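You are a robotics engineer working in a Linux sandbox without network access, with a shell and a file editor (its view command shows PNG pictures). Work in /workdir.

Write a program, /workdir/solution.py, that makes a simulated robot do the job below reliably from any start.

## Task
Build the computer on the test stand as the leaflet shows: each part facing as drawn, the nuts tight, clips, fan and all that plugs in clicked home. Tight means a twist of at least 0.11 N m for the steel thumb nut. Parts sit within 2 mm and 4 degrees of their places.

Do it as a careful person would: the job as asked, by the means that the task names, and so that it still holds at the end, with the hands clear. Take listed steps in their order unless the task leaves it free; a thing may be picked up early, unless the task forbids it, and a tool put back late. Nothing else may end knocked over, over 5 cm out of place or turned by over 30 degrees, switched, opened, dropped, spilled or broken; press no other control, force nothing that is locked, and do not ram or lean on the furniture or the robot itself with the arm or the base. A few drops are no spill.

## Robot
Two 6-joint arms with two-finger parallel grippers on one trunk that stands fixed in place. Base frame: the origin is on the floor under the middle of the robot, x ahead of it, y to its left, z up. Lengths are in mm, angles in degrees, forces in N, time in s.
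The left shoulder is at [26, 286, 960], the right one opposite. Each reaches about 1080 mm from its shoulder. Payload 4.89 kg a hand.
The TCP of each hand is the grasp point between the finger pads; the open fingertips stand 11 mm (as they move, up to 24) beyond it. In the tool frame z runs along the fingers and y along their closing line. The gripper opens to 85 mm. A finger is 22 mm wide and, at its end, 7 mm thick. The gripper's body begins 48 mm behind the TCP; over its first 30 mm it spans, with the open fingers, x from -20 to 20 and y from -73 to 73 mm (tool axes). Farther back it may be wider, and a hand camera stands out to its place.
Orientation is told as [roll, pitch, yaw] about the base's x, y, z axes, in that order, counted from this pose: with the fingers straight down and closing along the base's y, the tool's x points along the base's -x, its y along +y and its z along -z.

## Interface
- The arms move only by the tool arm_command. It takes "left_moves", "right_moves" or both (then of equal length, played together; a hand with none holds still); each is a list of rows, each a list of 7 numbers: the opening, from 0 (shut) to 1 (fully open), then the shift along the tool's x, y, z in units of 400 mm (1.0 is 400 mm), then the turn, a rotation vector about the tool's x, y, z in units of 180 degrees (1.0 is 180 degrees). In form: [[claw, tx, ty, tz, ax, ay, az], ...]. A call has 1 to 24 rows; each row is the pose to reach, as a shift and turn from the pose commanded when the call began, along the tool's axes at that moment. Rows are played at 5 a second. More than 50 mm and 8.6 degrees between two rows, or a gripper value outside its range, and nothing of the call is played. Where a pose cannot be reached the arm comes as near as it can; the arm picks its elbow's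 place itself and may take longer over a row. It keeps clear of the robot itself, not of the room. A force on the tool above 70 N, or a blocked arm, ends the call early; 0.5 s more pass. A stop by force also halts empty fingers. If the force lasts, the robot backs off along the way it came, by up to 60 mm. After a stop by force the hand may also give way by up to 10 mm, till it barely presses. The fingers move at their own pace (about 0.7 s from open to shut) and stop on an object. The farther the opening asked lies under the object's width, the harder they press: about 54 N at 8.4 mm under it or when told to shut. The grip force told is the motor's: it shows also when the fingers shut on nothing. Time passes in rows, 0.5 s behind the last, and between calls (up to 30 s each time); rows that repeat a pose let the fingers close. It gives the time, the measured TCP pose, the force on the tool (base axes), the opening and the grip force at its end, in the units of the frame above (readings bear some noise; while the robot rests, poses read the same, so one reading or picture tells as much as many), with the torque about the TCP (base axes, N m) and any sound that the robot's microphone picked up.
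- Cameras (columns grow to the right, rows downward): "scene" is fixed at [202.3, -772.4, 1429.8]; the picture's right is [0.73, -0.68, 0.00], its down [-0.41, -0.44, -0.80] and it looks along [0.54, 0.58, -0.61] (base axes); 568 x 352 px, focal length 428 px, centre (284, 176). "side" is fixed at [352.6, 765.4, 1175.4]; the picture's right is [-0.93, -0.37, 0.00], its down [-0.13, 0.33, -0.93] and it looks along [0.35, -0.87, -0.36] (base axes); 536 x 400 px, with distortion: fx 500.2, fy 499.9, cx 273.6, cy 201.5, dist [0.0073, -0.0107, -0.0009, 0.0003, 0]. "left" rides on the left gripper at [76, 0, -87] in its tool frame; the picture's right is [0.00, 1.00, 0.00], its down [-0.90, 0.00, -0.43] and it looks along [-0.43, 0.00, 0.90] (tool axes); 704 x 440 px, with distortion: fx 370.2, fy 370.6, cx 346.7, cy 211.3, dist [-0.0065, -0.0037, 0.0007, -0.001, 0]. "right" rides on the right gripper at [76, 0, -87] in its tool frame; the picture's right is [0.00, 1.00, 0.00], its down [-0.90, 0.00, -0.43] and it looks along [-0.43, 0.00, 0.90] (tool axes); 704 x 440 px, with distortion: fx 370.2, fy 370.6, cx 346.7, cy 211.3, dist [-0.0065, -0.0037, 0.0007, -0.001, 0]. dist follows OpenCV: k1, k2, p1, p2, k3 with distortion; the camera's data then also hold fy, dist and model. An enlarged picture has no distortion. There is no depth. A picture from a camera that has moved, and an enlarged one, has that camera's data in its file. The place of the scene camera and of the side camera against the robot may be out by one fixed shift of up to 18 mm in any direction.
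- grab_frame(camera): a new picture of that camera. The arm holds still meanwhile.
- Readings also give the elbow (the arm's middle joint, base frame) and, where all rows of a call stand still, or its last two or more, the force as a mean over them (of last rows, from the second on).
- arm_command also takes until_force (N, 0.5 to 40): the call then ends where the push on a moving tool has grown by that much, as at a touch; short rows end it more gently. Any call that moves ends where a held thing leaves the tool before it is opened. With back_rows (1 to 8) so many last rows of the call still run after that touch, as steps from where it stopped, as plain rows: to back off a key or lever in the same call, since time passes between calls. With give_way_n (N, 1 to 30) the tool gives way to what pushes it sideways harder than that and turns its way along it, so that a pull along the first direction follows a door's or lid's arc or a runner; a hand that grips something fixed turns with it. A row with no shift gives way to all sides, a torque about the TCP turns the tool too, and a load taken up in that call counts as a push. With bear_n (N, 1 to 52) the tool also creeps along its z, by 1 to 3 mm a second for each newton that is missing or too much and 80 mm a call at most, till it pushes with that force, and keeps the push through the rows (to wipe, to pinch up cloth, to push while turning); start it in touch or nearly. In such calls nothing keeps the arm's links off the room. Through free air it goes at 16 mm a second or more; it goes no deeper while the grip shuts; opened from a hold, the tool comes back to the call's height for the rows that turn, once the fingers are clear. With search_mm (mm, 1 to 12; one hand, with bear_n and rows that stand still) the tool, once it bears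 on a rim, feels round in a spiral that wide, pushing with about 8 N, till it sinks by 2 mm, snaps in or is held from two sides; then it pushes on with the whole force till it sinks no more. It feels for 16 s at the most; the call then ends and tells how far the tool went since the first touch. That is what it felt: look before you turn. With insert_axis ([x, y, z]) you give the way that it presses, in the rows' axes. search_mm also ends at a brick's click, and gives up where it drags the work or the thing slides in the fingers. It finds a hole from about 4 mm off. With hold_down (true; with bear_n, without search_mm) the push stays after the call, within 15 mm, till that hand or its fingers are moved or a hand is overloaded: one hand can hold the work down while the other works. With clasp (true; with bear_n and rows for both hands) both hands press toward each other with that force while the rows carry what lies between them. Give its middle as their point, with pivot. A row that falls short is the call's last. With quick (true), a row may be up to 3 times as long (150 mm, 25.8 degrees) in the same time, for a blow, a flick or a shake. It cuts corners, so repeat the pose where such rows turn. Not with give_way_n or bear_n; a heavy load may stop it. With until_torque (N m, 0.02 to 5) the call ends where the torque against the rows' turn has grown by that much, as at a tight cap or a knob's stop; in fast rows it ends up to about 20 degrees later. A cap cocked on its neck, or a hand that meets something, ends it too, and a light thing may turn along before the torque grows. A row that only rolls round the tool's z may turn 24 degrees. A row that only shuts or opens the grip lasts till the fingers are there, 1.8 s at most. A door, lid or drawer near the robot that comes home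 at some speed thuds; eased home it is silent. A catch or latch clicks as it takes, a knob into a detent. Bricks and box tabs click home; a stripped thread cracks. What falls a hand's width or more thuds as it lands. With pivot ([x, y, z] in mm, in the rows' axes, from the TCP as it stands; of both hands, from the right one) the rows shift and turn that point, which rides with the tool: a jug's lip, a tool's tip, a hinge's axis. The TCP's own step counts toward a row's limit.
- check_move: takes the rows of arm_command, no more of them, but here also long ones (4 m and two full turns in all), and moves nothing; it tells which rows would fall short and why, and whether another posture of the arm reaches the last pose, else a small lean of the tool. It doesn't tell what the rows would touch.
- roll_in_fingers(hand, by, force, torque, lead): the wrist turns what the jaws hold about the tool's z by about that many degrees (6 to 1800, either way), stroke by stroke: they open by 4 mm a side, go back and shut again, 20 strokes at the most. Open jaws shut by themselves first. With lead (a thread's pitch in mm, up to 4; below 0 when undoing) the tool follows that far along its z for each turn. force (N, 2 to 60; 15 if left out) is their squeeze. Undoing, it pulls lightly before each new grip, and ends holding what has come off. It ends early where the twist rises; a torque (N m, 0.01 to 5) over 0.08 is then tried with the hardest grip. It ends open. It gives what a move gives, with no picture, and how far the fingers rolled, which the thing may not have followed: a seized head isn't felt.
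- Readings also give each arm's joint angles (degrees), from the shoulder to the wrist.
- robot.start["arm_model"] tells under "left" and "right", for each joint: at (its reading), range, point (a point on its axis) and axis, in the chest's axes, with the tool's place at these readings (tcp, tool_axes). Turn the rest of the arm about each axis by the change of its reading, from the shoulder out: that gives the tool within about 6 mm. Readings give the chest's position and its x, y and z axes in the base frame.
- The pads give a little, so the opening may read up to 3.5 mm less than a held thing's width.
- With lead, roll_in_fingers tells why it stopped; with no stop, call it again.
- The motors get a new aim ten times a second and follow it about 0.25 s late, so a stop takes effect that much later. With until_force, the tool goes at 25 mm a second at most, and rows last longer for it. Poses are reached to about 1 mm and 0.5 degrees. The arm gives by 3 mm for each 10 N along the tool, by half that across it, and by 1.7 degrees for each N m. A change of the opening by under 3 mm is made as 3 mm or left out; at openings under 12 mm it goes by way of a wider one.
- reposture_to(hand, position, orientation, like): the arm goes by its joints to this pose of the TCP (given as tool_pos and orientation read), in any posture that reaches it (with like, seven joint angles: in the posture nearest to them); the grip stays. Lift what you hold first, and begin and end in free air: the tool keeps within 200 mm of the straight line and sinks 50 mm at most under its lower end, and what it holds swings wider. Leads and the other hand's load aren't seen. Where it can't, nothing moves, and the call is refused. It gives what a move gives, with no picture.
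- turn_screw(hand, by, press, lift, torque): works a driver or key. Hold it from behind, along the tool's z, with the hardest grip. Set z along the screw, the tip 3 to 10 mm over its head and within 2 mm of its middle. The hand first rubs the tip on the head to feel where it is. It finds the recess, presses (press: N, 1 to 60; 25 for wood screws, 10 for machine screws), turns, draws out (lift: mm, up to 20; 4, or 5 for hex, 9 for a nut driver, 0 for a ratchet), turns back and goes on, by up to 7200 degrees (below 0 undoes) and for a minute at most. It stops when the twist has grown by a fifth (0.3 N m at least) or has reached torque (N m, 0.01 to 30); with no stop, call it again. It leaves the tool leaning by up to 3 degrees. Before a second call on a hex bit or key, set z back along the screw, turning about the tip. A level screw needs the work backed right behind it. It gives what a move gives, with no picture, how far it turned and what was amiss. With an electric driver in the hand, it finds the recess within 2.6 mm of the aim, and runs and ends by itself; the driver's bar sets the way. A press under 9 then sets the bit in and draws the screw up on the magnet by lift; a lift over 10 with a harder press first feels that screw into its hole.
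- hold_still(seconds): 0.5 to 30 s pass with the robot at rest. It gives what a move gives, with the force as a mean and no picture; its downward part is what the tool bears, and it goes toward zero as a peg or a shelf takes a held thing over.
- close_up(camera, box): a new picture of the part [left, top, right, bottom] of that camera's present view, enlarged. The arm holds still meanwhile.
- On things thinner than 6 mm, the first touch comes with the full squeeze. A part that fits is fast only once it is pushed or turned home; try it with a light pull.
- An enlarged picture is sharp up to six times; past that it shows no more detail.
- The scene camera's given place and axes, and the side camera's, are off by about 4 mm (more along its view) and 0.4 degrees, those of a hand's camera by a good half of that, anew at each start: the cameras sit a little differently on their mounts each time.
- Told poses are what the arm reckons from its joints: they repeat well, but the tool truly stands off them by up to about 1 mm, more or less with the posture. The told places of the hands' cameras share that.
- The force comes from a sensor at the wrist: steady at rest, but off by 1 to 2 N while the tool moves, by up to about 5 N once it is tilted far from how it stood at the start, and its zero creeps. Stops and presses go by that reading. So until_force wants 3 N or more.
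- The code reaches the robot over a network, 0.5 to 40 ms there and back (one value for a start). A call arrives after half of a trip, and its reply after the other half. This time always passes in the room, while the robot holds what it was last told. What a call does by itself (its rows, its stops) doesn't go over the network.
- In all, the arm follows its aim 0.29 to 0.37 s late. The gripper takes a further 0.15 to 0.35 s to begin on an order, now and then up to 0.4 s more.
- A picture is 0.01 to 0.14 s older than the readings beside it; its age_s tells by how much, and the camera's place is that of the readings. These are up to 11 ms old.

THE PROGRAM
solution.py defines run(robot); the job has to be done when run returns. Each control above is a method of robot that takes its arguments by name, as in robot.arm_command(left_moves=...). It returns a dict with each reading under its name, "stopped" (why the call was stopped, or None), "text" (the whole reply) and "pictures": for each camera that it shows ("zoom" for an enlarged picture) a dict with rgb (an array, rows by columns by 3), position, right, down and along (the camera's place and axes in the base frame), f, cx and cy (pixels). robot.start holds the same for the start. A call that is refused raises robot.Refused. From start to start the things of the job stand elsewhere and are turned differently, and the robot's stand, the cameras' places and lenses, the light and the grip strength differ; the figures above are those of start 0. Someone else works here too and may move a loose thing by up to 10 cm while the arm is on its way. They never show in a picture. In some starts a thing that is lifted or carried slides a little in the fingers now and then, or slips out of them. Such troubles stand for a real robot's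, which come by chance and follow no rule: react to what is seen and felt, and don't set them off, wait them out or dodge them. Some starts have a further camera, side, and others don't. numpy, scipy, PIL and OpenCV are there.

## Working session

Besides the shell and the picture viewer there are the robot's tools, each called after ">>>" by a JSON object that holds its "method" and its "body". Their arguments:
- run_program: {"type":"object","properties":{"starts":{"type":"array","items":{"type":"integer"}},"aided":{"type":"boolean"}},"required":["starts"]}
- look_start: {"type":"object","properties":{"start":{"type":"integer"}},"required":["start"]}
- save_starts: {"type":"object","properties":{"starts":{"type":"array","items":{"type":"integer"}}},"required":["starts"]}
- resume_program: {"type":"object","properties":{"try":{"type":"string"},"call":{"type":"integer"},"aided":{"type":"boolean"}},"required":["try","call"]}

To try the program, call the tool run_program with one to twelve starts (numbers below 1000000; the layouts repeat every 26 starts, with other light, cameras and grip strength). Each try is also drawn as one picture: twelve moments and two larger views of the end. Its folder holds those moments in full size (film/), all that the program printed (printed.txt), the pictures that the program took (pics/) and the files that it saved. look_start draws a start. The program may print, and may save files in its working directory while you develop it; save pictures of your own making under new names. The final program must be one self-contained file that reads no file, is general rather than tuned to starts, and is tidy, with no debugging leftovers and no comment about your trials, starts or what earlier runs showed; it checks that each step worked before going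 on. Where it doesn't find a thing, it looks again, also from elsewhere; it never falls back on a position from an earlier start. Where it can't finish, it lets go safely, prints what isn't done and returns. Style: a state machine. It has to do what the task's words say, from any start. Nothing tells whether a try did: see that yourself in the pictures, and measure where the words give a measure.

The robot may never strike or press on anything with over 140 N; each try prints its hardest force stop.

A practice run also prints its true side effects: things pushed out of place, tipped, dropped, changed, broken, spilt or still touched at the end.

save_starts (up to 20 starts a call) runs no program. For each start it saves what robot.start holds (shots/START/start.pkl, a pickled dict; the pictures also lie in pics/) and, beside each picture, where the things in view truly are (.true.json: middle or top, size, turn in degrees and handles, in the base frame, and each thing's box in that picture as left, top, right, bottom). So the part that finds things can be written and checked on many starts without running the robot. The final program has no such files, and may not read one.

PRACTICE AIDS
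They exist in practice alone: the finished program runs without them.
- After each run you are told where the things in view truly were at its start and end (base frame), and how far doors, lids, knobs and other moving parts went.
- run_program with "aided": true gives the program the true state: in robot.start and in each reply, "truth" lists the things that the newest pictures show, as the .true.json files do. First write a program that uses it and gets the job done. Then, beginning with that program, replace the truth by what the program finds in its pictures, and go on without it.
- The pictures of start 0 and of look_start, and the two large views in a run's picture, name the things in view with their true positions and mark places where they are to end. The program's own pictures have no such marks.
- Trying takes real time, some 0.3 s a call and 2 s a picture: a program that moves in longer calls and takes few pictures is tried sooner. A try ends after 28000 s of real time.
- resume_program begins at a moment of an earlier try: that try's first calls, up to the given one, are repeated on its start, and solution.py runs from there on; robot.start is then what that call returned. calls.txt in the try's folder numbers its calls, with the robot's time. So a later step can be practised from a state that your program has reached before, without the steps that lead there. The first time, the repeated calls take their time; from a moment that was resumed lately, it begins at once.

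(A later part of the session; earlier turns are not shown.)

```bash
cd /workdir; cat src/i_scene.py src/h_detect.py
```

```text
# ----------------------------------------------------------------------------
# The scene: what is where.
# ----------------------------------------------------------------------------

# Boxes in the stand's frame: the benches, the wall, the leaflet's prop, and the neighbours' work on either side.
KEEP_OUT = [((-2000, 2000), (-262, 600), (-740, 0)), ((-2000, 2000), (322, 600), (0, 1200)),
            ((-215, 205), (160, 330), (0, 55)), ((-215, 205), (215, 330), (0, 150)),
            ((-1200, -535), (-230, 330), (0, 55)), ((-1200, -600), (120, 330), (0, 280)),
            ((-1250, -690), (-190, 330), (0, 420)), ((575, 1200), (-330, 100), (0, 45))]
BENCH_AREA = ((-530, 580), (-275, 300))
FREE_BENCH = ((-452, 462), (-240, 280), (0, 0))
SPOT_YAWS = 12
USUAL_BENCH_HEIGHT = 740.0
SURE, LIKELY, POSSIBLE = 0.42, 0.28, 0.2


class Thing:
    """A thing that was found; seat is its place once it is fitted, and stuck tells that no hand got at it."""

    def __init__(self, kind, placed, score=1.0):
        self.kind, self.pose, self.score = kind, placed, score
        self.seat, self.held, self.exact, self.stuck = None, False, False, False
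        self.failed_grasps = []

    @property
    def centre(self):
        return apply(self.pose, self.kind.shape.centre)

    @property
    def body(self):
        return self.kind.shape, self.pose

    @property
    def loose(self):
        return bool(self.kind.grips) and self.seat is None and not self.held

    @property
    def movable(self):
        return self.loose and not self.stuck

    def boxes(self):
        return Boxes.at(self.kind.shape.hull, self.pose)


class Scene:
    """All that is known to be on the bench or in a hand, and the places at which a sighting proved false."""

    def __init__(self, stand):
        self.stand, self.leaflet = Thing(STAND, stand), Thing(LEAFLET, stand @ LEAFLET_BY_STAND)
        self.things = [self.stand, self.leaflet]
        self.false_sightings = []

    @property
    def level(self):
        return self.stand.pose[2, 3]

    def local(self, points):
        return apply(inverse(self.stand.pose), points)

    def of_kind(self, kind):
        return [thing for thing in self.things if thing.kind is kind]

    def missing(self, kind, score=0.0):
        """How many of a kind are not known with at least that score."""
        return kind.count - sum(thing.score >= score for thing in self.of_kind(kind))

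    def near(self, point, gap, but=None):
        """The things, not in a hand, that may come within a gap of a point."""
        return [thing for thing in self.things
                if thing is not but and not thing.held and length(thing.centre - point) < gap + thing.kind.shape.radius]

    def obstacles(self, but=()):
        return Boxes.joined([Boxes.at(KEEP_OUT, self.stand.pose)] + [t.boxes() for t in self.things if t not in but and not t.held])

    def occluders(self, kind, placed, but=None):
        return [thing.body for thing in self.near(apply(placed, kind.shape.centre), kind.shape.radius + 15, but)]

    def plausible(self, kind, placed, but=None):
        """Whether a pose is on the bench or on something, and sunk neither into it nor into another thing."""
        centre = apply(placed, kind.shape.centre)
        x, y, _ = self.local(centre)
        lowest = apply(placed, kind.shape.vertices)[:, 2].min() - self.level
        if not (BENCH_AREA[0][0] < x < BENCH_AREA[0][1] and BENCH_AREA[1][0] < y < BENCH_AREA[1][1] and -5 < lowest < 85):
            return False
        near = self.near(centre, kind.shape.radius + 10, but)
        boxes = Boxes.at(kind.shape.hull, placed, 0)
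        if lowest > 23 and all(thing is self.leaflet or boxes.gaps(thing.boxes(), 9)[0] >= 9 for thing in near):
            return False
        on_leaflet = apply(inverse(self.leaflet.pose), centre)
        if abs(on_leaflet[0]) < 205 and on_leaflet[2] < 1:
            return False
        points = apply(placed, kind.shape.inside[::1 + len(kind.shape.inside) // 150]) + 2.5 * EZ * bool(kind.grips)
        rivals = [thing for thing in near if kind in FIXTURES or thing.kind not in FIXTURES + [PEDESTAL]]
        return all(thing.kind.shape.holds(apply(inverse(thing.pose), points)).mean() < 0.15 for thing in rivals)

    def loose_in(self, boxes, but=None):
        """The loose things that reach into boxes, the highest first."""
        return sorted((thing for thing in self.things if thing.movable and thing is not but and thing.boxes().gaps(boxes, 1)[0] < 0),
                      key=lambda thing: -thing.centre[2])

    def lying_on(self, thing):
        """The loose thing that would be lifted along with this one, if any."""
        def overlap(lifted, still):
            return -Boxes.at(lifted.kind.shape.hull, shifted(lifted.pose, EZ * vec(4, 9, 16)[:, None]), 0).gaps(still.boxes(), 1)[0]

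        near = [other for other in self.near(thing.centre, thing.kind.shape.radius, thing) if other.movable]
        return next((other for other in near if overlap(thing, other) > max(1.5, overlap(other, thing) + 0.5)), None)

    def free_spots(self, thing, up, shoulders):
        """Poses, in rounds of SPOT_YAWS, in which a thing can lie with a direction of its own up, and their costs."""
        attitude = thing.kind.shape.resting(up)
        places, costs = self._places_on_rest(thing) if thing.kind is BOARD else self._free_places(thing, attitude)
        costs += sum(np.maximum(length((places - shoulder)[:, :2]) - 860, 0) / 12 for shoulder in shoulders)
        best = []
        for k in np.argsort(costs)[:np.isfinite(costs).sum()]:
            if len(best) < 50 and np.sum(length(places[best] - places[k]) < 70) < (50 if thing.kind is BOARD else 8):
                best.append(k)
        spots = pose(places[best, None], self.stand.pose[:3, :3] @ yaws(SPOT_YAWS)) @ attitude
        spots, costs = spots.reshape(-1, 4, 4), np.repeat(costs[best], SPOT_YAWS)
        if thing.kind is BOARD:
            around = [Boxes.at(KEEP_OUT[1:], self.stand.pose)] + [t.boxes() for t in self.things if t.kind not in (BOARD, REST)]
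            gaps = Boxes.at(BOARD.shape.hull[:2], spots).gaps(Boxes.joined(around), 6)
            costs += np.where(gaps > 1, 6 / np.maximum(gaps, 1), np.inf)
        return spots, costs

    def _places_on_rest(self, board):
        """Points on the board's rest, which is under where the board has lain unless it was seen, and their costs."""
        middle = next((rest.centre for rest in self.of_kind(REST)), board.centre)
        shifts = np.array([(x, y, 0) for x in range(-45, 46, 15) for y in range(-45, 46, 15)])
        return middle * (1, 1, 0) + (self.level + REST.shape.high[2]) * EZ + shifts, length(shifts) / 25

    def _free_places(self, thing, attitude):
        """Points on the bench, the rack and the block, and their costs by the room that they leave round a thing."""
        radius = length(apply(attitude, thing.kind.shape.vertices)[:, :2]).max()
        places, rooms = [], []
        for ground in [None] + [holder for holder in self.things if holder.kind in (RACK, BLOCK)]:
            xs, ys, (_, top) = ground.kind.shape.spans[0] if ground else FREE_BENCH
            axes = [np.linspace(low + 0.8 * radius + 6, high - 0.8 * radius - 6, int((high - low) / 15)) for low, high in (xs, ys)]
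            grid = apply((ground or self.stand).pose, list(itertools.product(*axes, [top])))
            around = [Boxes.at(KEEP_OUT[1:], self.stand.pose)] + [t.boxes() for t in self.things if t not in (thing, ground)]
            if ground and radius < 20:
                around.append(Boxes.at(ground.kind.shape.spans[1:], ground.pose))
            if not ground or 1.6 * radius + 12 < min(np.ptp(xs), np.ptp(ys)):
                places.append(grid)
                rooms.append(Boxes.at([((0, 0), (0, 0), (-top, 60))], pose(grid)).gaps(Boxes.joined(around), radius + 32) - radius)
        places, rooms = np.concatenate(places), np.concatenate(rooms)
        costs = 80 / np.maximum(rooms, 1) + length(places - self.stand.pose[:3, 3]) / 200 + 20 * (length((places - thing.centre)[:, :2]) < 50)
        return places, np.where(rooms > 3, costs, np.inf)

    def meeting_places(self):
        """Points at which two hands may meet, and their costs: low over the bench is best."""
        places = np.array(list(itertools.product((-400, -290, -190, 0, 190, 290, 400), (-330, -195, -70), (75, 125, 190))))
        return apply(self.stand.pose, places), places[:, 2] / 80 + 4 * (places[:, 1] < BENCH_AREA[1][0]) + (places[:, 0] == 0)

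    def covered(self, point, view):
        """Whether a view shows a known part at a point."""
        parts = [thing.body for thing in self.near(point, 10) if thing.kind.grips]
        return trace(parts, view, view.project(point)[0][None])[1][0] >= 0

    def discover(self, sights, kinds, all_ups=False):
        """Look in the sights for the things of these kinds that are not known for sure."""
        views = [view for view, _, _ in sights]
        for kind, matches in candidates([kind for kind in kinds if self.missing(kind, SURE) > 0], sights, all_ups).items():
            wanted, apart = self.missing(kind, SURE), max(0.3 * kind.shape.radius, 9)
            known = [thing.centre for thing in self.of_kind(kind) if thing.score >= SURE and not thing.held]
            known += [place for false_kind, place in self.false_sightings if false_kind is kind]
            found, tried = [thing for thing in self.of_kind(kind) if thing.score < SURE], []
            self.things = [thing for thing in self.things if thing not in found]
            matches.sort(key=lambda match: -match[0] * (0.4 if self.covered(match[1][:3, 3], match[2]) else 1))
            for _, start, view in matches:
                centre = apply(start, kind.shape.centre)
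                sure = [thing.centre for thing in found if thing.score >= SURE]
                if len(sure) >= wanted or len(tried) >= 3 * wanted + 6:
                    break
                if any(length((centre - place)[:2]) < apart for place in known + sure):
                    continue
                if any(shift < 4 and turn < 15 for shift, turn in (distance(start, other) for other in tried)):
                    continue
                tried.append(start)
                chosen = [view] + best_views([v for v in views if v is not view], centre, 2 + 2 * (kind.cell > 2))
                score, placed = refine(kind, start, chosen, self.occluders(kind, start), 2.5 * kind.cell + 2)
                score *= 0.6 if kind.cell == 1 and self.covered(centre, view) else 1
                if score > POSSIBLE and self.plausible(kind, placed):
                    found.append(Thing(kind, placed, score))
            for thing in sorted(found, key=lambda thing: -thing.score):
                if self.missing(kind) > 0 and self.plausible(kind, thing.pose):
                    self.things.append(thing)

    def relocate(self, thing, views):
        """Fit a loose thing exactly to close views.  Tells whether it is there."""
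        kind, others = thing.kind, self.occluders(thing.kind, thing.pose, thing)

        def fitted(start, reach, thorough):
            score, placed = refine(kind, start, views, others, reach, thorough)
            return score * self.plausible(kind, placed, thing), placed

        best = fitted(thing.pose, 7, True)
        if best[0] < 0.55:
            ground = thing.centre * (1, 1, 0) + EZ * max(apply(thing.pose, kind.shape.vertices)[:, 2].min(), self.level)
            matches = candidates([kind], [(view, ground, 12 + 0.5 * kind.shape.radius) for view in views], True)[kind]
            starts = [start for _, start, _ in matches[:4]] + [shifted(thing.pose, rise * EZ) for rise in (7, -7)]
            starts += [spun(kind, best[1], rot(axis, lean)) for axis in (EX, EY, EZ) for lean in (18, -18) if abs(best[1][2, :3] @ axis) < 0.8]
            tries = [fitted(start, 2.5 * kind.cell + 2, False) for start in starts]
            for _, start in sorted(tries, key=lambda result: -result[0])[:2]:
                best = max(best, fitted(start, 2, True), key=lambda result: result[0])
        if best[0] < (POSSIBLE if thing.score >= SURE else LIKELY):
            return False
        thing.score, thing.exact = max(best[0], SURE), True
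        thing.pose = clip_way_round(best[1], views) if kind is CLIP else best[1]
        return True

    def unstick(self):
        """Something has been taken away, so each thing deserves a new try."""
        for thing in self.things:
            thing.stuck = False

    def nearest_loose(self, thing):
        """The loose thing that lies nearest to a thing, if it is within a hand's width."""
        gaps = {other: other.boxes().gaps(thing.boxes(), 40)[0] for other in self.things if other.movable and other is not thing}
        return min((other for other in gaps if gaps[other] < 40), key=gaps.get, default=None)

    def find_pedestal(self, sights):
        """The processor's pedestal is under it if that lies high with nothing else to bear it; else it shows."""
        for processor in self.of_kind(PROCESSOR):
            under = pose(processor.centre * (1, 1, 0) + self.level * EZ, rot(EZ, heading(processor.pose[:3, 0])))
            if processor.pose[2, 3] > self.level + 8 and self.plausible(PEDESTAL, under, processor):
                self.things.append(Thing(PEDESTAL, under))
        self.discover(sights, [PEDESTAL])

    def fit_leaflet(self, views):
        start = self.stand.pose @ LEAFLET_BY_STAND
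        prior = start, stiffness((15, 5, 0.3), (0.3, 0.2, 2), self.stand.pose)
        self.leaflet.pose = fit_shape(LEAFLET.shape, start, views, 16, prior, budget=100, finest=2).pose


def find_stand(views):
    """The stand's pose in pictures from high above, or None."""
    sights = [(view, view.on_level(view.centre, USUAL_BENCH_HEIGHT), 420) for view in views]
    results = []
    for _, start, view in candidates([STAND], sights)[STAND][:5]:
        chosen = [view] + best_views([v for v in views if v is not view], start[:3, 3], 2)
        placed = fit_shape(STAND.shape, start, chosen, 16, (start, stiffness(30, (0.3, 0.3, 10))), budget=200, finest=3).pose
        results.append((judge(STAND, placed, chosen, ()), placed))
    score, placed = max(results, key=lambda result: result[0], default=(0, None))
    return placed if score > POSSIBLE else None


def bench_gain(views, stand=None):
    """The gains that make the commonest greyish colour, round the stand if that is known, the bench's grey."""
    places = [(x, y, 0) for x in range(-400, 400, 12) for y in range(-240, 110, 12) if x < -135 or y < -125]
    colours = []
    for view in views:
        pixels = np.mgrid[:view.width:9, :view.height:9].reshape(2, -1).T if stand is None else view.project(apply(stand, places))[0]
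        pixels = pixels[view.holds(pixels) & ~view.behind_fingers(pixels)].astype(int)
        colours.append(cv2.blur(view.rgb, (5, 5))[pixels[:, 1], pixels[:, 0]])
    colours = np.concatenate(colours).astype(float)
    colours = colours[::1 + len(colours) // 800]
    features = colour_features(colours) * (0.4, 1, 1)
    alike = length(features[:, None] - features) < 0.05
    greyish = length(features[:, 1:]) < 0.3
    return np.float32(BENCH / np.median(colours[alike[(alike.sum(1) * greyish).argmax()]], axis=0))


# ----------------------------------------------------------------------------
# Finding things: templates are tried on the view from above, and the best places are fitted.
# ----------------------------------------------------------------------------

EDGE_BINS = 8
UNSEEN = 0.45


class Template:
    """What a kind shows from above with one side up: patches of colour and edges, as probe points."""

    def __init__(self, kind, up):
        shape, size = kind.shape, 110
        self.rest = shape.resting(up)
        grain = shape.radius / 50
        above = View(np.zeros((size, size, 3), np.uint8), 5000 / grain, (54.5, 54.5), pose(EZ * 5000, np.diag([1, -1, -1])), 1.0)
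        pixels = np.indices((size, size), float).reshape(2, -1).T
        depth, owner, colours, _ = trace([(shape, self.rest)], above, pixels)
        points = above.position + above.rays(pixels) * np.where(owner == 0, depth, 5000)[:, None]
        broad, thin = [], []
        for colour in np.unique(colours[owner == 0], axis=0):
            mask = np.all(colours == colour, axis=1).reshape(size, size)
            cells = mask.sum() * (grain / kind.cell) ** 2
            patch = np.random.default_rng(0).permutation(points[mask.ravel()])[:int(np.clip(math.sqrt(cells), 4, 16))]
            if cells > 10:
                width = 2 * (ndimage.distance_transform_edt(mask).max() - 0.5) * grain
                (broad if width > 1.4 * kind.cell else thin).append((tuple(colour), patch, cells))
        telling = max(broad + thin, key=lambda patch: length(colour_features(patch[0])[1:]))
        mostly_broad = sum(cells for _, _, cells in broad) > 2.3 * sum(cells for _, _, cells in thin)
        self.patches = broad + [patch for patch in thin if patch is telling or not mostly_broad]
        edges = EdgeSamples(shape, self.rest, above, 0.1)
        chosen = np.searchsorted(np.cumsum(edges.clear) / edges.clear.sum(), (np.arange(32) + 0.5) / 32)
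        self.edge_headings = np.degrees(np.arctan2(-edges.across[chosen, 1], edges.across[chosen, 0]))
        self.probes = np.concatenate([patch for _, patch, _ in self.patches] + [edges.points[chosen]])
        self.sizes = np.array([len(patch) for _, patch, _ in self.patches] + [len(chosen)])
        self.radius = float(length(points[owner == 0, :2]).max())
        turns = kind.turns if abs(up[2]) > 0.5 else 1
        count = 1 if turns == ROUND else math.ceil(2 * math.pi * self.radius / turns / (1.6 * kind.cell))
        self.yaws = np.arange(count) * 360.0 / turns / count


@functools.lru_cache(maxsize=None)
def template_of(kind, up):
    return Template(kind, vec(*up))


class TopView:
    """A view laid on a level plane round a point, with maps of where each colour and each edge direction shows."""

    def __init__(self, view, middle, radius, rim, cell):
        self.view, self.cell, self.level = view, cell, middle[2]
        self.size = 2 * int((1.1 * (radius + rim) + 10) / cell) + 1
        self.corner = middle[:2] - cell * (self.size // 2)
        rows, columns = np.indices((self.size, self.size))
        self.places = self.corner + cell * np.stack([columns, rows], -1)
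        pixels, depth = view.project(np.dstack([self.places, np.full(rows.shape, self.level)]))
        self.seen = view.holds(pixels, 1) & (depth > 20) & ~view.behind_fingers(pixels)
        stride = int(np.clip(round(0.5 * cell * view.scale_at(middle)), 1, 4))
        self.features = view.sample(pixels, stride)
        self.edges = self._edge_maps(0.03 + 2 * view.grain(stride))
        self.any_edge = functools.reduce(np.maximum, self.edges) * self.seen
        self.wanted = self.seen & (length(self.places - middle[:2]) < radius)
        self._colours = {}

    def _widened(self, values):
        values = cv2.dilate(np.where(self.seen, values, UNSEEN).astype(np.float32), np.ones((3, 3)))
        return cv2.blur(values, (2, 2), anchor=(0, 0)) / 2 + cv2.blur(values, (2, 2), anchor=(1, 1)) / 2

    def _edge_maps(self, floor):
        gx, gy = (cv2.Sobel(self.features, cv2.CV_32F, *order, scale=0.25) for order in ((1, 0), (0, 1)))
        xx, xy, yy = dot(gx, gx)[..., 0], dot(gx, gy)[..., 0], dot(gy, gy)[..., 0]
        strength = (xx + yy) / (xx + yy + (2 * floor) ** 2)
        double = np.arctan2(2 * xy, xx - yy)
        return [self._widened(strength * np.maximum(np.cos(double - np.float32(2 * np.pi * k / EDGE_BINS)), 0))
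                for k in range(EDGE_BINS)]

    def colour(self, colour):
        if colour not in self._colours:
            expected = expected_features(vec(*colour), EZ).astype(np.float32)
            self._colours[colour] = self._widened(colour_match(self.features, expected))
        return self._colours[colour]

    def _seeds(self, template):
        """The cells round which all of a template's colours, and edges, show in about the right amounts."""
        window = (2 * int(template.radius / self.cell) + 1,) * 2
        amounts = [cv2.boxFilter(np.maximum(self.colour(colour) - UNSEEN, 0), -1, window, normalize=False) / (0.55 * cells)
                   for colour, _, cells in template.patches]
        shares = np.minimum(amounts + [cv2.blur(self.any_edge, window) / 0.25], 1)
        return self.places[(shares.prod(0) > 0.25) & self.wanted]

    def _values(self, template, seeds, probes, every=1):
        """For some of the probes, each yaw (or every second) and each seed, the value of the probe's map."""
        eye, angles = self.view.position, template.yaws[::every]
        points = template.probes[probes]
        grow = ((eye[2] - self.level) / (eye[2] - self.level - points[:, 2]))[:, None, None]
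        starts = np.rint((eye[:2] + (seeds - eye[:2]) * grow - self.corner) / self.cell)
        offsets = points[:, None, :1] * direction(angles) + points[:, None, 1:2] * direction(angles + 90)
        patch_layers = np.repeat(EDGE_BINS + np.arange(len(template.patches)), template.sizes[:-1])
        bins = np.rint((template.edge_headings[:, None] + angles) * EDGE_BINS / 180) % EDGE_BINS
        layers = np.vstack([np.tile(patch_layers[:, None], len(angles)), bins])[probes]
        steps = np.rint(offsets * grow / self.cell) @ (1, self.size, 0) + layers * self.size ** 2
        maps = np.array(self.edges + [self.colour(colour) for colour, _, _ in template.patches])
        return maps.take(steps.astype(np.intp)[:, :, None] + (starts @ (1, self.size)).astype(np.intp)[:, None], mode="clip")

    def matches(self, template, count):
        """The best places of a template, as (score, pose)."""
        seeds, probes = self._seeds(template), np.arange(len(template.probes))
        most = max(80, 6000 // len(template.yaws))
        if len(seeds) > most:
            pieces = np.array_split(seeds, math.ceil(len(seeds) / (4 * most)))
            rough = np.concatenate([self._values(template, piece, probes[::3], 2).sum(0).max(0) for piece in pieces])
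            seeds = seeds[np.argsort(-rough)[:most]]
        if not len(seeds):
            return []
        means = np.array([part.mean(0) for part in np.split(self._values(template, seeds, probes), np.cumsum(template.sizes)[:-1])])
        scores = (means[-1] * np.exp(np.average(np.log(0.05 + 0.95 * means[:-1]), 0, template.sizes[:-1]))).T
        best, found = scores.max(1), []
        while len(found) < count and best.max() > 0.15:
            k = best.argmax()
            found.append((best[k], pose((*seeds[k], self.level), rot(EZ, template.yaws[scores[k].argmax()])) @ template.rest))
            best[length(seeds - seeds[k]) < max(0.35 * template.radius, 10)] = 0
        return found


def candidates(kinds, sights, all_ups=False):
    """Template matches for each kind, the best first, as (score, pose, view).  Sights are (view, middle, radius)."""
    found = {kind: [] for kind in kinds}
    for view, middle, radius in sights:
        for cell in {kind.cell for kind in kinds}:
            alike = [kind for kind in kinds if kind.cell == cell]
            top = TopView(view, middle, radius, max(kind.shape.radius for kind in alike), cell)
            for kind in alike:
                for up in kind.ups + kind.other_ups * all_ups:
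                    found[kind] += [(*match, view) for match in top.matches(template_of(kind, tuple(up)), 3 * kind.count)]
    return {kind: sorted(matches, key=lambda match: -match[0]) for kind, matches in found.items()}


def best_views(views, point, count=3):
    """The views that show a point largest, and well inside the picture."""
    rated = []
    for view in views:
        pixel, depth = view.project(point)
        if depth > 20 and view.holds(pixel, 12) and not view.behind_fingers(pixel):
            rated.append((view.scale_at(point) * unit(view.position - point)[2] ** 2, view))
    return [view for _, view in sorted(rated, key=lambda item: -item[0])[:count]]


def judge(kind, placed, views, others):
    """How well a placed thing explains the views, from 0 to about 1."""
    edges = edge_quality(kind.shape, placed, views, others, budget=200, tolerance=0.5)[0]
    return kind.faint * edges * colour_quality(kind.shape, placed, views, others)


def spun(kind, placed, spin):
    """A pose turned about the thing's middle by a rotation given in its own frame."""
    return placed @ pose(kind.shape.centre - spin @ kind.shape.centre, spin)


def look_alikes(kind, placed):
    """The other ways round that have nearly the outline of a pose."""
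    spins = [rot(axis, 180) for axis in (EX, EY, EZ)[:0 if kind is NUT else 1 if kind.turns > 1 else 3]]
    return [spun(kind, placed, spin) for spin in spins + [rot(EZ, 90), rot(EZ, -90)] * (kind is PROCESSOR)]


def near_misses(kind, placed):
    """The poses that a fit may have just missed: levelled, and shifted by one fin."""
    level = spun(kind, placed, rot_between(kind.side_up(placed), placed[2, :3]))
    pitch = EX * 3.55 if kind is COOLER else EY * 4 if kind is STICK else None
    return [level] + ([] if pitch is None else [level @ pose(pitch), level @ pose(-pitch)])


def refine(kind, start, views, others, reach, thorough=False):
    """Fit a kind to views from a rough pose, trying the other ways round, too.  Gives (score, pose)."""
    lean, budget, finest = 12 if kind.grips else 0.3, 250 if thorough else 120, 0.6 if thorough else 1.0

    def rated(placed):
        return judge(kind, placed, views, others) * kind.likelihood(placed), placed

    def fitted(placed, within):
        prior = placed, stiffness((3 * within, 3 * within, 12 if kind.grips else 1), (lean, lean, 10))
        return rated(fit_shape(kind.shape, placed, views, within, prior, others, budget=budget, finest=finest).pose)

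    def best_of(results):
        return max(results, key=lambda result: result[0])

    best = fitted(start, reach)
    if best[0] > 0.08:
        rivals = sorted(map(rated, look_alikes(kind, best[1])), key=lambda result: -result[0])[:1 + thorough]
        best = best_of([best] + [fitted(placed, 2) for score, placed in rivals if score > 0.6 * best[0]])
        best = best_of([best] + [fitted(placed, 2.5) for placed in near_misses(kind, best[1]) * thorough])
    return best


def hole_contrasts(placed, views):
    """For a clip's two ends, how much darker the middle is than the rim; not a number for an end that does not show."""
    ring, contrasts = direction(np.arange(0, 360, 30)), []
    for height, outward in ((0, -EZ), (34, EZ)):
        view = min(views, key=lambda v: angle_between(placed[:3, :3] @ outward, v.position - placed[:3, 3]))
        middle, rim = (np.median(view.sample(view.project(apply(placed, ring * radius + EZ * height))[0])[:, 0]) for radius in (1.3, 4.3))
        shows = angle_between(placed[:3, :3] @ outward, view.position - placed[:3, 3]) < 72
        contrasts.append(rim - middle if shows else np.nan)
    return vec(*contrasts)


def clip_way_round(placed, views):
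    """A clip's pose with its hole at the end that shows one."""
    lower, upper = np.nan_to_num(hole_contrasts(placed, views), nan=0.15)
    return placed if lower >= upper else spun(CLIP, placed, rot(EX, 180))
```

```bash
cd /workdir; cat exp/wrap.py; cat tools/ck.py; cat tools/lg; ls runs | tail -15; cat src/j_arm.py
```

```text
import pickle,time,re,sys,os,traceback,io,resource,builtins
import warnings; warnings.simplefilter('ignore')
np.set_printoptions(suppress=True,linewidth=200,precision=1)
class D: log=None; n=0; t=0; shots=0; job=None; truth=[]; out='.'; stop_step=99; stop_call=10**9; draw=True
KINDS={k.name:k for k in PARTS+FIXTURES+[STAND,PEDESTAL,LEAFLET]}
def L(*a): builtins.print(f'[{D.n}]',*a,file=D.log or sys.stdout,flush=True)
def print(*a): L('>>',*a)
def eul(T): return np.round(Rotation.from_matrix(T[:3,:3]).as_euler('xyz',degrees=True),1)
def show(T): return f'{np.round(T[:3,3],1)}{eul(T)}'
def loc(T): return show(inverse(D.job.scene.stand.pose)@T)
class Halt(BaseException): pass
class Rec:
    def __init__(s,robot): s.r=robot; s.start=robot.start; s.Refused=robot.Refused; s.f=open('replies.pkl','wb')
    def __getattr__(s,name):
        f=getattr(s.r,name)
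        def call(**k):
            try: rep=f(**k)
            except s.Refused as e: L('REFUSED',name,e); pickle.dump((-1,name,str(e)),s.f); raise
            D.n+=1; D.t=rep.get('t',D.t); D.truth=rep.get('truth',D.truth)
            r=dict(rep,pictures={c:dict(p,rgb=cv2.imencode('.png',p['rgb'],[16,1])[1]) for c,p in rep['pictures'].items()} if name=='close_up' else {})
            pickle.dump((D.n,name,r),s.f); s.f.flush()
            if rep.get('stopped') and not ('until_force' in k or 'until_torque' in k) or rep.get('stopped') and 'asked' not in rep['stopped']: L('STOP',rep['stopped'][:200])
            for l in rep['text'].splitlines():
                if not re.match(r't:|left_|right_|chest|stopped|truth|picture|zoom|(left|right) joints|[\d.]+ times',l): L('TXT',l[:160])
            if 'pictures' in rep and name!='close_up' and rep['pictures']: L('extra pictures',list(rep['pictures']))
            return rep
        return call
def overlay(view,bodies,gamma=0.75):
    im=(255*np.clip((view.rgb*view.gain)[:,:,::-1]/255.,0,1)**gamma).astype(np.uint8)
    for k,(sh,T) in enumerate(bodies):
        s=EdgeSamples(sh,T,view,0.3,[b for j,b in enumerate(bodies) if j!=k],budget=1000)
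        if not s.count: continue
        for p,g in zip(s.pixels,s.agreement(1.5)):
            x,y=int(round(p[0])),int(round(p[1]))
            if 0<=y<im.shape[0] and 0<=x<im.shape[1]: im[y,x]=(0,255,0) if g>0.25 else (0,0,255)
    return im
def shot(tag,views,bodies=()):
    if not D.draw: return
    os.makedirs(D.out+'/o',exist_ok=True); D.shots+=1
    cv2.imwrite(f'{D.out}/o/{D.n:04d}_{D.shots%100:02d}_{tag.replace(" ","_")}.jpg',np.hstack([cv2.resize(overlay(v,list(bodies)),(704,440)) for v in views]),[1,88])
def hook(cls,name,after=None,before=None):
    raw=cls.__dict__[name] if isinstance(cls,type) else cls[name]; static=isinstance(raw,staticmethod); f=raw.__func__ if static else raw
    def g(*a,**k):
        x=before(*a,**k) if before else None
        r=f(*a,**k)
        if after: after(r,x,*a,**k)
        return r
    if isinstance(cls,type): setattr(cls,name,staticmethod(g) if static else g)
    else: cls[name]=g
def wtxt(w): return 'NONE' if w is None else f"{w.arm.name[0]}{w.cost:.0f}/t{angle_between(w.tool[:3,2],-EZ):.0f}"+(f"/w{w.grasp.width:.0f}{'R'*(not w.grasp.exact)} in part {show(inverse(w.grasp.hold))}" if w.grasp else f' shift {w.shift}')
def true_err(thing):
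    c=[t for t in D.truth if thing.kind.name.split()[-1] in t['name'] and 'centre' in t]
    return np.round(min((thing.centre-t['centre'] for t in c),key=length),1) if c else ''
def a_reloc(r,x,sc,thing,views):
    L('  relocate',thing.kind.name,r,f'{thing.score:.2f}',loc(thing.pose),'moved',np.round(thing.centre-x,1),'err',true_err(thing)); shot('loc_'+thing.kind.name,views,[thing.body])
hook(Scene,'relocate',a_reloc,lambda sc,t,v:t.centre)
def a_disc(r,x,sc,sights,kinds,*a):
    L('  discovered',[(t.kind.name,round(float(t.score),2),np.round(sc.local(t.centre)).astype(int).tolist()) for t in sc.things if t not in x],'missing',[k.name for k in PARTS if sc.missing(k)])
    if len(sights)<4 and sights: shot('search',[s[0] for s in sights],[t.body for t in sc.things if t not in x])
hook(Scene,'discover',a_disc,lambda sc,*a:list(sc.things))
hook(Scene,'fit_leaflet',lambda r,x,sc,v:L('  stand',show(sc.stand.pose),'leaflet',loc(sc.leaflet.pose)))
hook(globals(),'calibrate',lambda r,x,arm,p,s,*a:L('  calib',arm.name,len(s),show(inverse(arm.told_mount)@arm.mount),'stand',show(r),'gain',np.round(arm.gain*100)))
def a_held(r,x,tool,grasp,views,others):
    L('  held',len(views),f'{r[0]:.2f}','change in tool',np.r_[(inverse(tool)@r[1])[:3,3]-grasp.hold[:3,3]],rot_vector(inverse(tool)@r[1]@inverse(grasp.hold))); shot('held_'+grasp.thing.kind.name,views,[(grasp.thing.kind.shape,r[1])]+list(others))
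hook(Crew,'_fit_held',a_held)
hook(Lookout,'register',lambda r,x,c,view,base,point,held=():L('  register',np.round(apply(r,point)-point,1),rot_vector(r)))
hook(Lookout,'observe',lambda r,x,c,arm,*a,**k:r or L('  NO VIEW',arm.name))
def b_bear(p,*a): D.bear=p.goal
def a_bear(r,x,p,*a): D.bear=None; r is None or L('  seek',r)
hook(Push,'bear',a_bear,b_bear); hook(Push,'seek',a_bear,b_bear); D.bear=None
def a_play(r,x,arm,poses,openings=None,**k):
    if D.bear is not None:
        if len(poses)>2: L('    ','seek' if k else 'at',arm.pose[:3,3]-D.bear[:3,3],rot_vector(arm.pose@inverse(D.bear)),'F',arm.force,'STOPPED'*bool(r))
    elif 'until_force' in k: L('  feel',k,bool(r),arm.pose[:3,3]-poses[-1][:3,3],'F',arm.force)
    if 'until_torque' in k: D.strokes=getattr(D,'strokes',0)+1
    if 'until_torque' in k and (r or k['until_torque']>.2): L('  stroke',D.strokes,k,bool(r),'short',round(float(distance(arm.pose,poses[-1])[1])),'op',arm.opening); D.strokes=0
hook(Arm,'play',a_play)
hook(Arm,'grips',lambda r,x,arm,w,*a:r and w==15 or L('  grips',r,arm.opening,round(w,1)))
hook(Arm,'settle',lambda r,x,arm,g:L('  settle',arm.pose[:3,3]-g[:3,3],rot_vector(arm.pose@inverse(g))))
hook(Arm,'look',lambda r,x,arm,*a:setattr(D,'view',r))
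def a_seat(r,x,c,thing,base,arm=None): L('  seat error',np.round(r,1)); shot('seat_'+thing.kind.name,[D.view],[thing.body,base.body])
hook(Crew,'seat_error',a_seat)
def b_close(c,arm,tool,width):
    w=D.job.way; L('  pregrasp',np.round(tool[:3,3]-w.tool[:3,3],1),'open',round(arm.asked,1)); shot('pre_'+w.grasp.thing.kind.name,[D.view],[(w.grasp.thing.kind.shape,tool@w.grasp.hold)])
hook(Crew,'_close_in',None,b_close)
for _n in('way_to_seat','way_aside','way_to_drag','way_over','way_to_press'): hook(Planner,_n,lambda r,x,*a,_n=_n,**k:L('  '+_n,wtxt(r),f'{time.process_time()-x:.1f}s'),lambda *a,**k:time.process_time())
hook(Planner,'strokes',lambda r,x,p,arm,nut:L('  strokes',arm.name,round(r[0],1),r[2],'tilt',round(float(angle_between(r[1][:3,2],-EZ)))))
class Pk(pickle.Pickler):
    def persistent_id(s,o):
        if isinstance(o,Kind): return 'K'+o.name
        if o is D.job.robot: return 'R'
        if isinstance(o,type) and o.__module__==Job.__module__: return 'C'+o.__name__
    def reducer_override(s,o):
        if type(o).__module__==Job.__module__ and not isinstance(o,type) and hasattr(o,'__dict__') and type(o).__name__!='function': return object.__new__,(type(o),),o.__dict__
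        return NotImplemented
def loader(f,robot):
    class U(pickle.Unpickler):
        def persistent_load(s,p): return robot if p=='R' else KINDS[p[1:]] if p[0]=='K' else globals()[p[1:]]
    return U(open(f,'rb')).load()
def b_state(name):
    def b(job):
        D.job=job; L(name.upper(),job.thing.kind.name if job.thing else '',f'step {job.step} t={D.t:.0f} cpu={time.process_time():.0f}',wtxt(job.way) if name in('insert','put_down') else '')
        if name in('choose','carry','tighten','locate') and D.out=='.':
            os.makedirs('ck',exist_ok=True); Pk(open(f'ck/{D.n:04d}_{name}.pkl','wb')).dump((job,name,D.n))
        if job.step>=D.stop_step or D.n>=D.stop_call: raise Halt()
    return b
for _s in State:
    if _s is not State.DONE: hook(Job,_s.name.lower(),None,b_state(_s.name.lower()))
def run(robot):
    D.log=open('log.txt','w'); t0=time.time(); cfg={}
    if os.path.exists('/workdir/cfg.py'): exec(open('/workdir/cfg.py').read(),cfg)
    D.stop_step=cfg.get('stop_step',99); robot=Rec(robot)
    if cfg.get('steps'):
        sig=lambda st:np.r_[st['left_tool_pos'],st['pictures']['scene']['position']]
        lay=cfg.get('layout') if robot.start['t']>0 else min(cfg['steps'],key=lambda k:np.abs(sig(pickle.load(open(f'/workdir/shots/{k}/start.pkl','rb')))-sig(robot.start)).sum())
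        if cfg['steps'][lay]: STEPS[:]=[STEPS[k] for k in cfg['steps'][lay]]
        L('layout',lay,[k.name for k,_ in STEPS])
    try:
        if cfg.get('resume') and robot.start['t']>0:
            job,name,D.n=loader('/workdir/runs/'+cfg['resume'],robot); D.job=job
            if cfg.get('exp'): exec(open('/workdir/exp/'+cfg['exp']).read(),globals())
            job.run(State[name.upper()])
        else:
            pickle.dump(robot.start,open('start.pkl','wb')); D.job=Job(robot); D.job.run()
    except Halt: pass
    except Exception: L(traceback.format_exc()); builtins.print(traceback.format_exc()[-500:])
    builtins.print(f'step {D.job.step} calls {D.n} t {D.t:.0f} real {time.time()-t0:.0f} cpu {time.process_time():.0f} mem {resource.getrusage(0).ru_maxrss//1024}')
"""loads the current sources + wrap; ck(run,call) gives the job at the last checkpoint <= call with a replaying robot"""
import glob,re,sys,os,pickle
W='/workdir/'
for f in sorted(glob.glob(W+'src/*.py'))+[W+'exp/wrap.py']: exec(compile(open(f).read(),f,'exec'))
sys.path.insert(0,W+'tools')
from mont import mont
print=builtins.print
def rundir(run): return W+'runs/'+run if '_' in str(run) else sorted(glob.glob(W+f'runs/*_start{run}'))[-1]
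class Replay:
    class Refused(Exception): pass
    def __init__(s,d,n):
        s.R=[]; f=open(d+'/replies.pkl','rb')
        try:
            while 1:
                r=pickle.load(f)
                if r[0]>n or (r[0]<0 and s.R): s.R.append(r)
        except (EOFError,pickle.UnpicklingError): pass
        if os.path.exists(d+'/start.pkl'): s.start=pickle.load(open(d+'/start.pkl','rb'))
    def __getattr__(s,name):
        def call(**k):
            if not s.R or s.R[0][1]!=name: L('replay ends at',name); raise Halt()
            n,_,r=s.R.pop(0)
            if n<0: raise s.Refused(r)
            D.n=n; D.truth=r.get('truth',D.truth); D.t=r.get('t',D.t)
            return dict(r,pictures={c:dict(p,rgb=cv2.imdecode(p['rgb'],1)) for c,p in r['pictures'].items()})
        return call
def ck(run,call=10**6,name=''):
    d=rundir(run); D.out='/tmp'; F=[f for f in sorted(glob.glob(d+f'/ck/*{name}.pkl')) if int(os.path.basename(f)[:4])<=call]
    if not F:
        D.job=Job(Replay(d,0)); D.n=0; return D.job,State.CALIBRATE
    F=sorted(F,key=os.path.getmtime); n=int(os.path.basename(F[-1])[:4]); job,name,D.n=loader(F[-1],Replay(d,n)); D.job=job
    return job,State[name.upper()]
def replay(run,call,until,name=''):
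    job,st=ck(run,call,name); D.stop_call=until
    try: job.run(st)
    except Halt: pass
    return job
if sys.argv[0].endswith('ck.py'): replay(sys.argv[1],int(sys.argv[2]),int(sys.argv[3]))
#!/bin/bash
awk -v a=$2 -v b=$3 '{n=substr($1,2)+0; if(n>=a&&n<=b)print}' /workdir/runs/$1/log.txt | grep -v "RECOVER\|CARRY\|  settle\|stops so far" | cut -c1-${4:-150}
036_start4
036_start6
036_start7
036_start8
036_start9
037_start26
037_start27
037_start28
037_start29
037_start30
037_start31
037_start32
037_start33
037_start35
037_start38


# ----------------------------------------------------------------------------
# One arm with its hand and camera.
# ----------------------------------------------------------------------------

FULL_OPENING = 85.0
JOINT_MARGIN = 3.0
ROWS_A_CALL = 24
APPROACH = 40.0


class Trouble(Exception):
    """A step did not work; the state machine looks again and tries anew."""


def camera_pose(picture):
    axes = np.column_stack([picture["right"], picture["down"], picture["along"]])
    return pose(picture["position"], Rotation.from_matrix(axes).as_matrix())


class Grasp:
    """How a hand holds a thing: the thing's pose in the tool's frame, and the width between the pads."""

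    def __init__(self, thing, hold, width, exact=True):
        self.thing, self.hold, self.width, self.exact = thing, hold, width, exact


class Arm:
    """Keeps the commanded pose (aim), the last readings, the camera's calibration and the hand's grasp."""

    def __init__(self, robot, name):
        start = robot.start
        self.robot, self.name = robot, name
        self.kinematics = Kinematics(start["arm_model"][name], pose(start["chest position"], np.array(start["chest axes"]).T))
        self._read(start)
        self.aim, self.asked = self.pose, min(self.opening, FULL_OPENING)
        picture = start["pictures"][name]
        self.told_mount = self.mount = inverse(self.pose) @ camera_pose(picture)
        self.focal, self.centre = picture["f"], vec(picture["cx"], picture["cy"])
        self.size = vec(*picture["rgb"].shape[1::-1])
        self.gain = np.ones(3, np.float32)
        self.grasp = None
        self.snaps = 0

    def _read(self, reply):
        angles = Rotation.from_euler("xyz", reply[self.name + "_orientation"], degrees=True)
        self.pose = pose(reply[self.name + "_tool_pos"], angles.as_matrix() @ FINGERS_DOWN)
        self.force = vec(*reply[self.name + "_ft_force"])
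        self.opening = reply[self.name + "_opening"]

    @property
    def posture(self):
        return self.kinematics.solve(self.aim)

    @property
    def held_pose(self):
        return self.pose @ self.grasp.hold

    def reaches(self, tools):
        return self.kinematics.ease(tools) >= JOINT_MARGIN

    def boxes(self, postures, opening, grasp=None):
        """Boxes round arm, hand and what a grasp holds, tagged by posture."""
        postures = np.reshape(postures, (-1, 6))
        tools = self.kinematics.forward(postures)
        groups = [link_boxes(self.kinematics, postures), Boxes.at(finger_spans(opening) + body_spans(opening), tools)]
        return Boxes.joined(groups + ([Boxes.at(grasp.thing.kind.shape.hull, tools @ grasp.hold)] if grasp else []))

    def fingers(self):
        """The fingers as they stand, as bodies that may hide things."""
        return [(pad_shape(self.opening), self.pose), (finger_shape(self.opening), self.pose)]

    def hand(self):
        """The same with knuckles and palm, as the other camera sees them."""
        return self.fingers() + [(Shape([box(*spans, FINGER_GREY) for spans in body_spans(self.opening)[:3]]), self.pose)]

    def play(self, poses, openings=None, **options):
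        """Go through poses, one a row, with one opening for all or one for each.  Gives the reason of a stop."""
        openings = np.clip(np.broadcast_to(self.asked if openings is None else openings, len(poses)), 0, FULL_OPENING)
        for first in range(0, len(poses), ROWS_A_CALL):
            piece = slice(first, first + ROWS_A_CALL)
            steps = inverse(self.aim) @ np.array(poses[piece])
            turns = Rotation.from_matrix(steps[:, :3, :3]).as_rotvec(degrees=True)
            rows = np.column_stack([openings[piece] / FULL_OPENING, steps[:, :3, 3] / 400, turns / 180])
            reply = self.robot.arm_command(**{self.name + "_moves": rows.tolist()}, **options)
            self._read(reply)
            self.asked = float(openings[piece][-1])
            self.snaps += "snap" in reply["text"] or "click" in reply["text"]
            if reply["stopped"]:
                self.aim = self._aim_at_stop(reply["stopped"], [self.aim, *poses[piece]])
                return reply["stopped"]
            last = poses[piece][-1]
            self.aim = pose(last[:3, 3], rot_from_vector(rot_vector(last)))
        return None

    def _aim_at_stop(self, reason, poses):
        """The commanded pose after a stop: the measured one, or as far along the row's line as the tool got."""
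        row = re.search(r"row (\d+).*row's line", reason)
        for end in range(int(row[1]) if row else 0, 0, -1):
            way = poses[end][:3, 3] - poses[end - 1][:3, 3]
            if length(way) > 0.1:
                aim = shifted(poses[end], unit(way) * ((self.pose[:3, 3] - poses[end][:3, 3]) @ unit(way)))
                return aim if max(distance(aim, self.pose)) < 1 else self.pose
        return self.pose

    def follow(self, poses, openings=None):
        """Go through poses where nothing should stop the arm."""
        stop = self.play(poses, openings)
        if stop:
            raise Trouble(f"the {self.name} arm was stopped: {stop}")

    def arrive(self, poses, openings=None):
        """Go through poses in free air and come to rest at the last."""
        openings = np.broadcast_to(self.asked if openings is None else openings, len(poses))
        self.follow(list(poses) + [poses[-1]] * 2, np.r_[openings, openings[-1], openings[-1]])
        shift, turn = distance(self.pose, self.aim)
        if shift > 0.75 or turn > 0.45:
            self.aim = self.pose
        if shift > 6 or turn > 4:
            raise Trouble(f"the {self.name} arm fell short")

    def go(self, goal, step=15.0, opening=None):
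        """Go straight to a pose."""
        self.arrive(line_of_poses(self.aim, goal, step, 6), opening)

    def settle(self, goal):
        """Go straight to a pose, as exactly as the arm's steps allow."""
        for _ in range(3):
            self.go(goal, 10)
            if self.aim is not self.pose:
                break

    def feel(self, goal, force, step=4.0):
        """Go straight toward a pose until the push has grown by a force.  Tells whether it touched."""
        return self.play(line_of_poses(self.aim, goal, step, 2) + [goal], until_force=force) is not None

    def set_opening(self, opening):
        self.follow([self.aim] * 4, opening)

    def grips(self, width, exact=True):
        """Whether the fingers stand as they would on a thing of that width; one that lay askew may have turned."""
        return (width if exact else 0.7 * width) - 5 < self.opening < width + 2.5

    def let_go(self, opening):
        """Open the fingers and draw them back."""
        if self.grasp:
            thing = self.grasp.thing
            thing.pose, thing.held, thing.exact, self.grasp = self.held_pose, False, False, None
        self.set_opening(opening)
        self.draw_back(-self.aim[:3, 2], APPROACH)

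    def draw_back(self, way, most):
        """Go along a direction by up to so many mm, as far as the arm reaches."""
        steps = shifted(self.aim, way * np.arange(1.0, most + 1)[:, None])
        reached = np.logical_and.accumulate(self.kinematics.ease(steps) > 1)
        if reached.any():
            goal = steps[reached][-1]
            first = blend(self.aim, goal, 0.1)
            self.follow([first] + line_of_poses(first, goal, 8, 6) + [goal] * 2)

    def bearing(self, tool, point, force):
        """The aim with which the arm, giving at wrist and shoulder, stays at a pose while it bears on a point with a force."""
        along, shoulder = tool[:3, 2], self.kinematics.base
        at_wrist, at_shoulder = (np.cross(point - pivot, force) / 1000 for pivot in (tool[:3, 3], shoulder))
        aim = pose(tool[:3, 3] + 0.145 * (force + along * (force @ along)), rot_from_vector(1.7 * at_wrist) @ tool[:3, :3])
        return turned(aim, unit(at_shoulder), 0.023 * length(at_shoulder), shoulder)

    def look(self, point=None, half=None):
        """An undistorted picture: the whole view, or enlarged to about half (mm) above and below a point."""
        low, extent = vec(0, 0), self.size
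        if half is not None:
            local = apply(inverse(self.pose @ self.mount), point)
            depth = max(local[2], 30.0)
            extent = self.size * float(np.clip(2 * self.focal * half / depth / self.size[1], 1 / 6, 1))
            low = np.clip(self.centre + self.focal * local[:2] / depth - extent / 2, 0, self.size - extent)
        corners = [int(round(v)) for v in (*low, *(low + extent))]
        picture = self.robot.close_up(camera=self.name, box=corners)["pictures"]["zoom"]
        self.pose = camera_pose(picture) @ inverse(self.told_mount)
        view = View(picture["rgb"], picture["f"], (picture["cx"], picture["cy"]), self.pose @ self.mount, self.gain)
        view.tool, view.blockers = self.pose, self.fingers()
        return view
```

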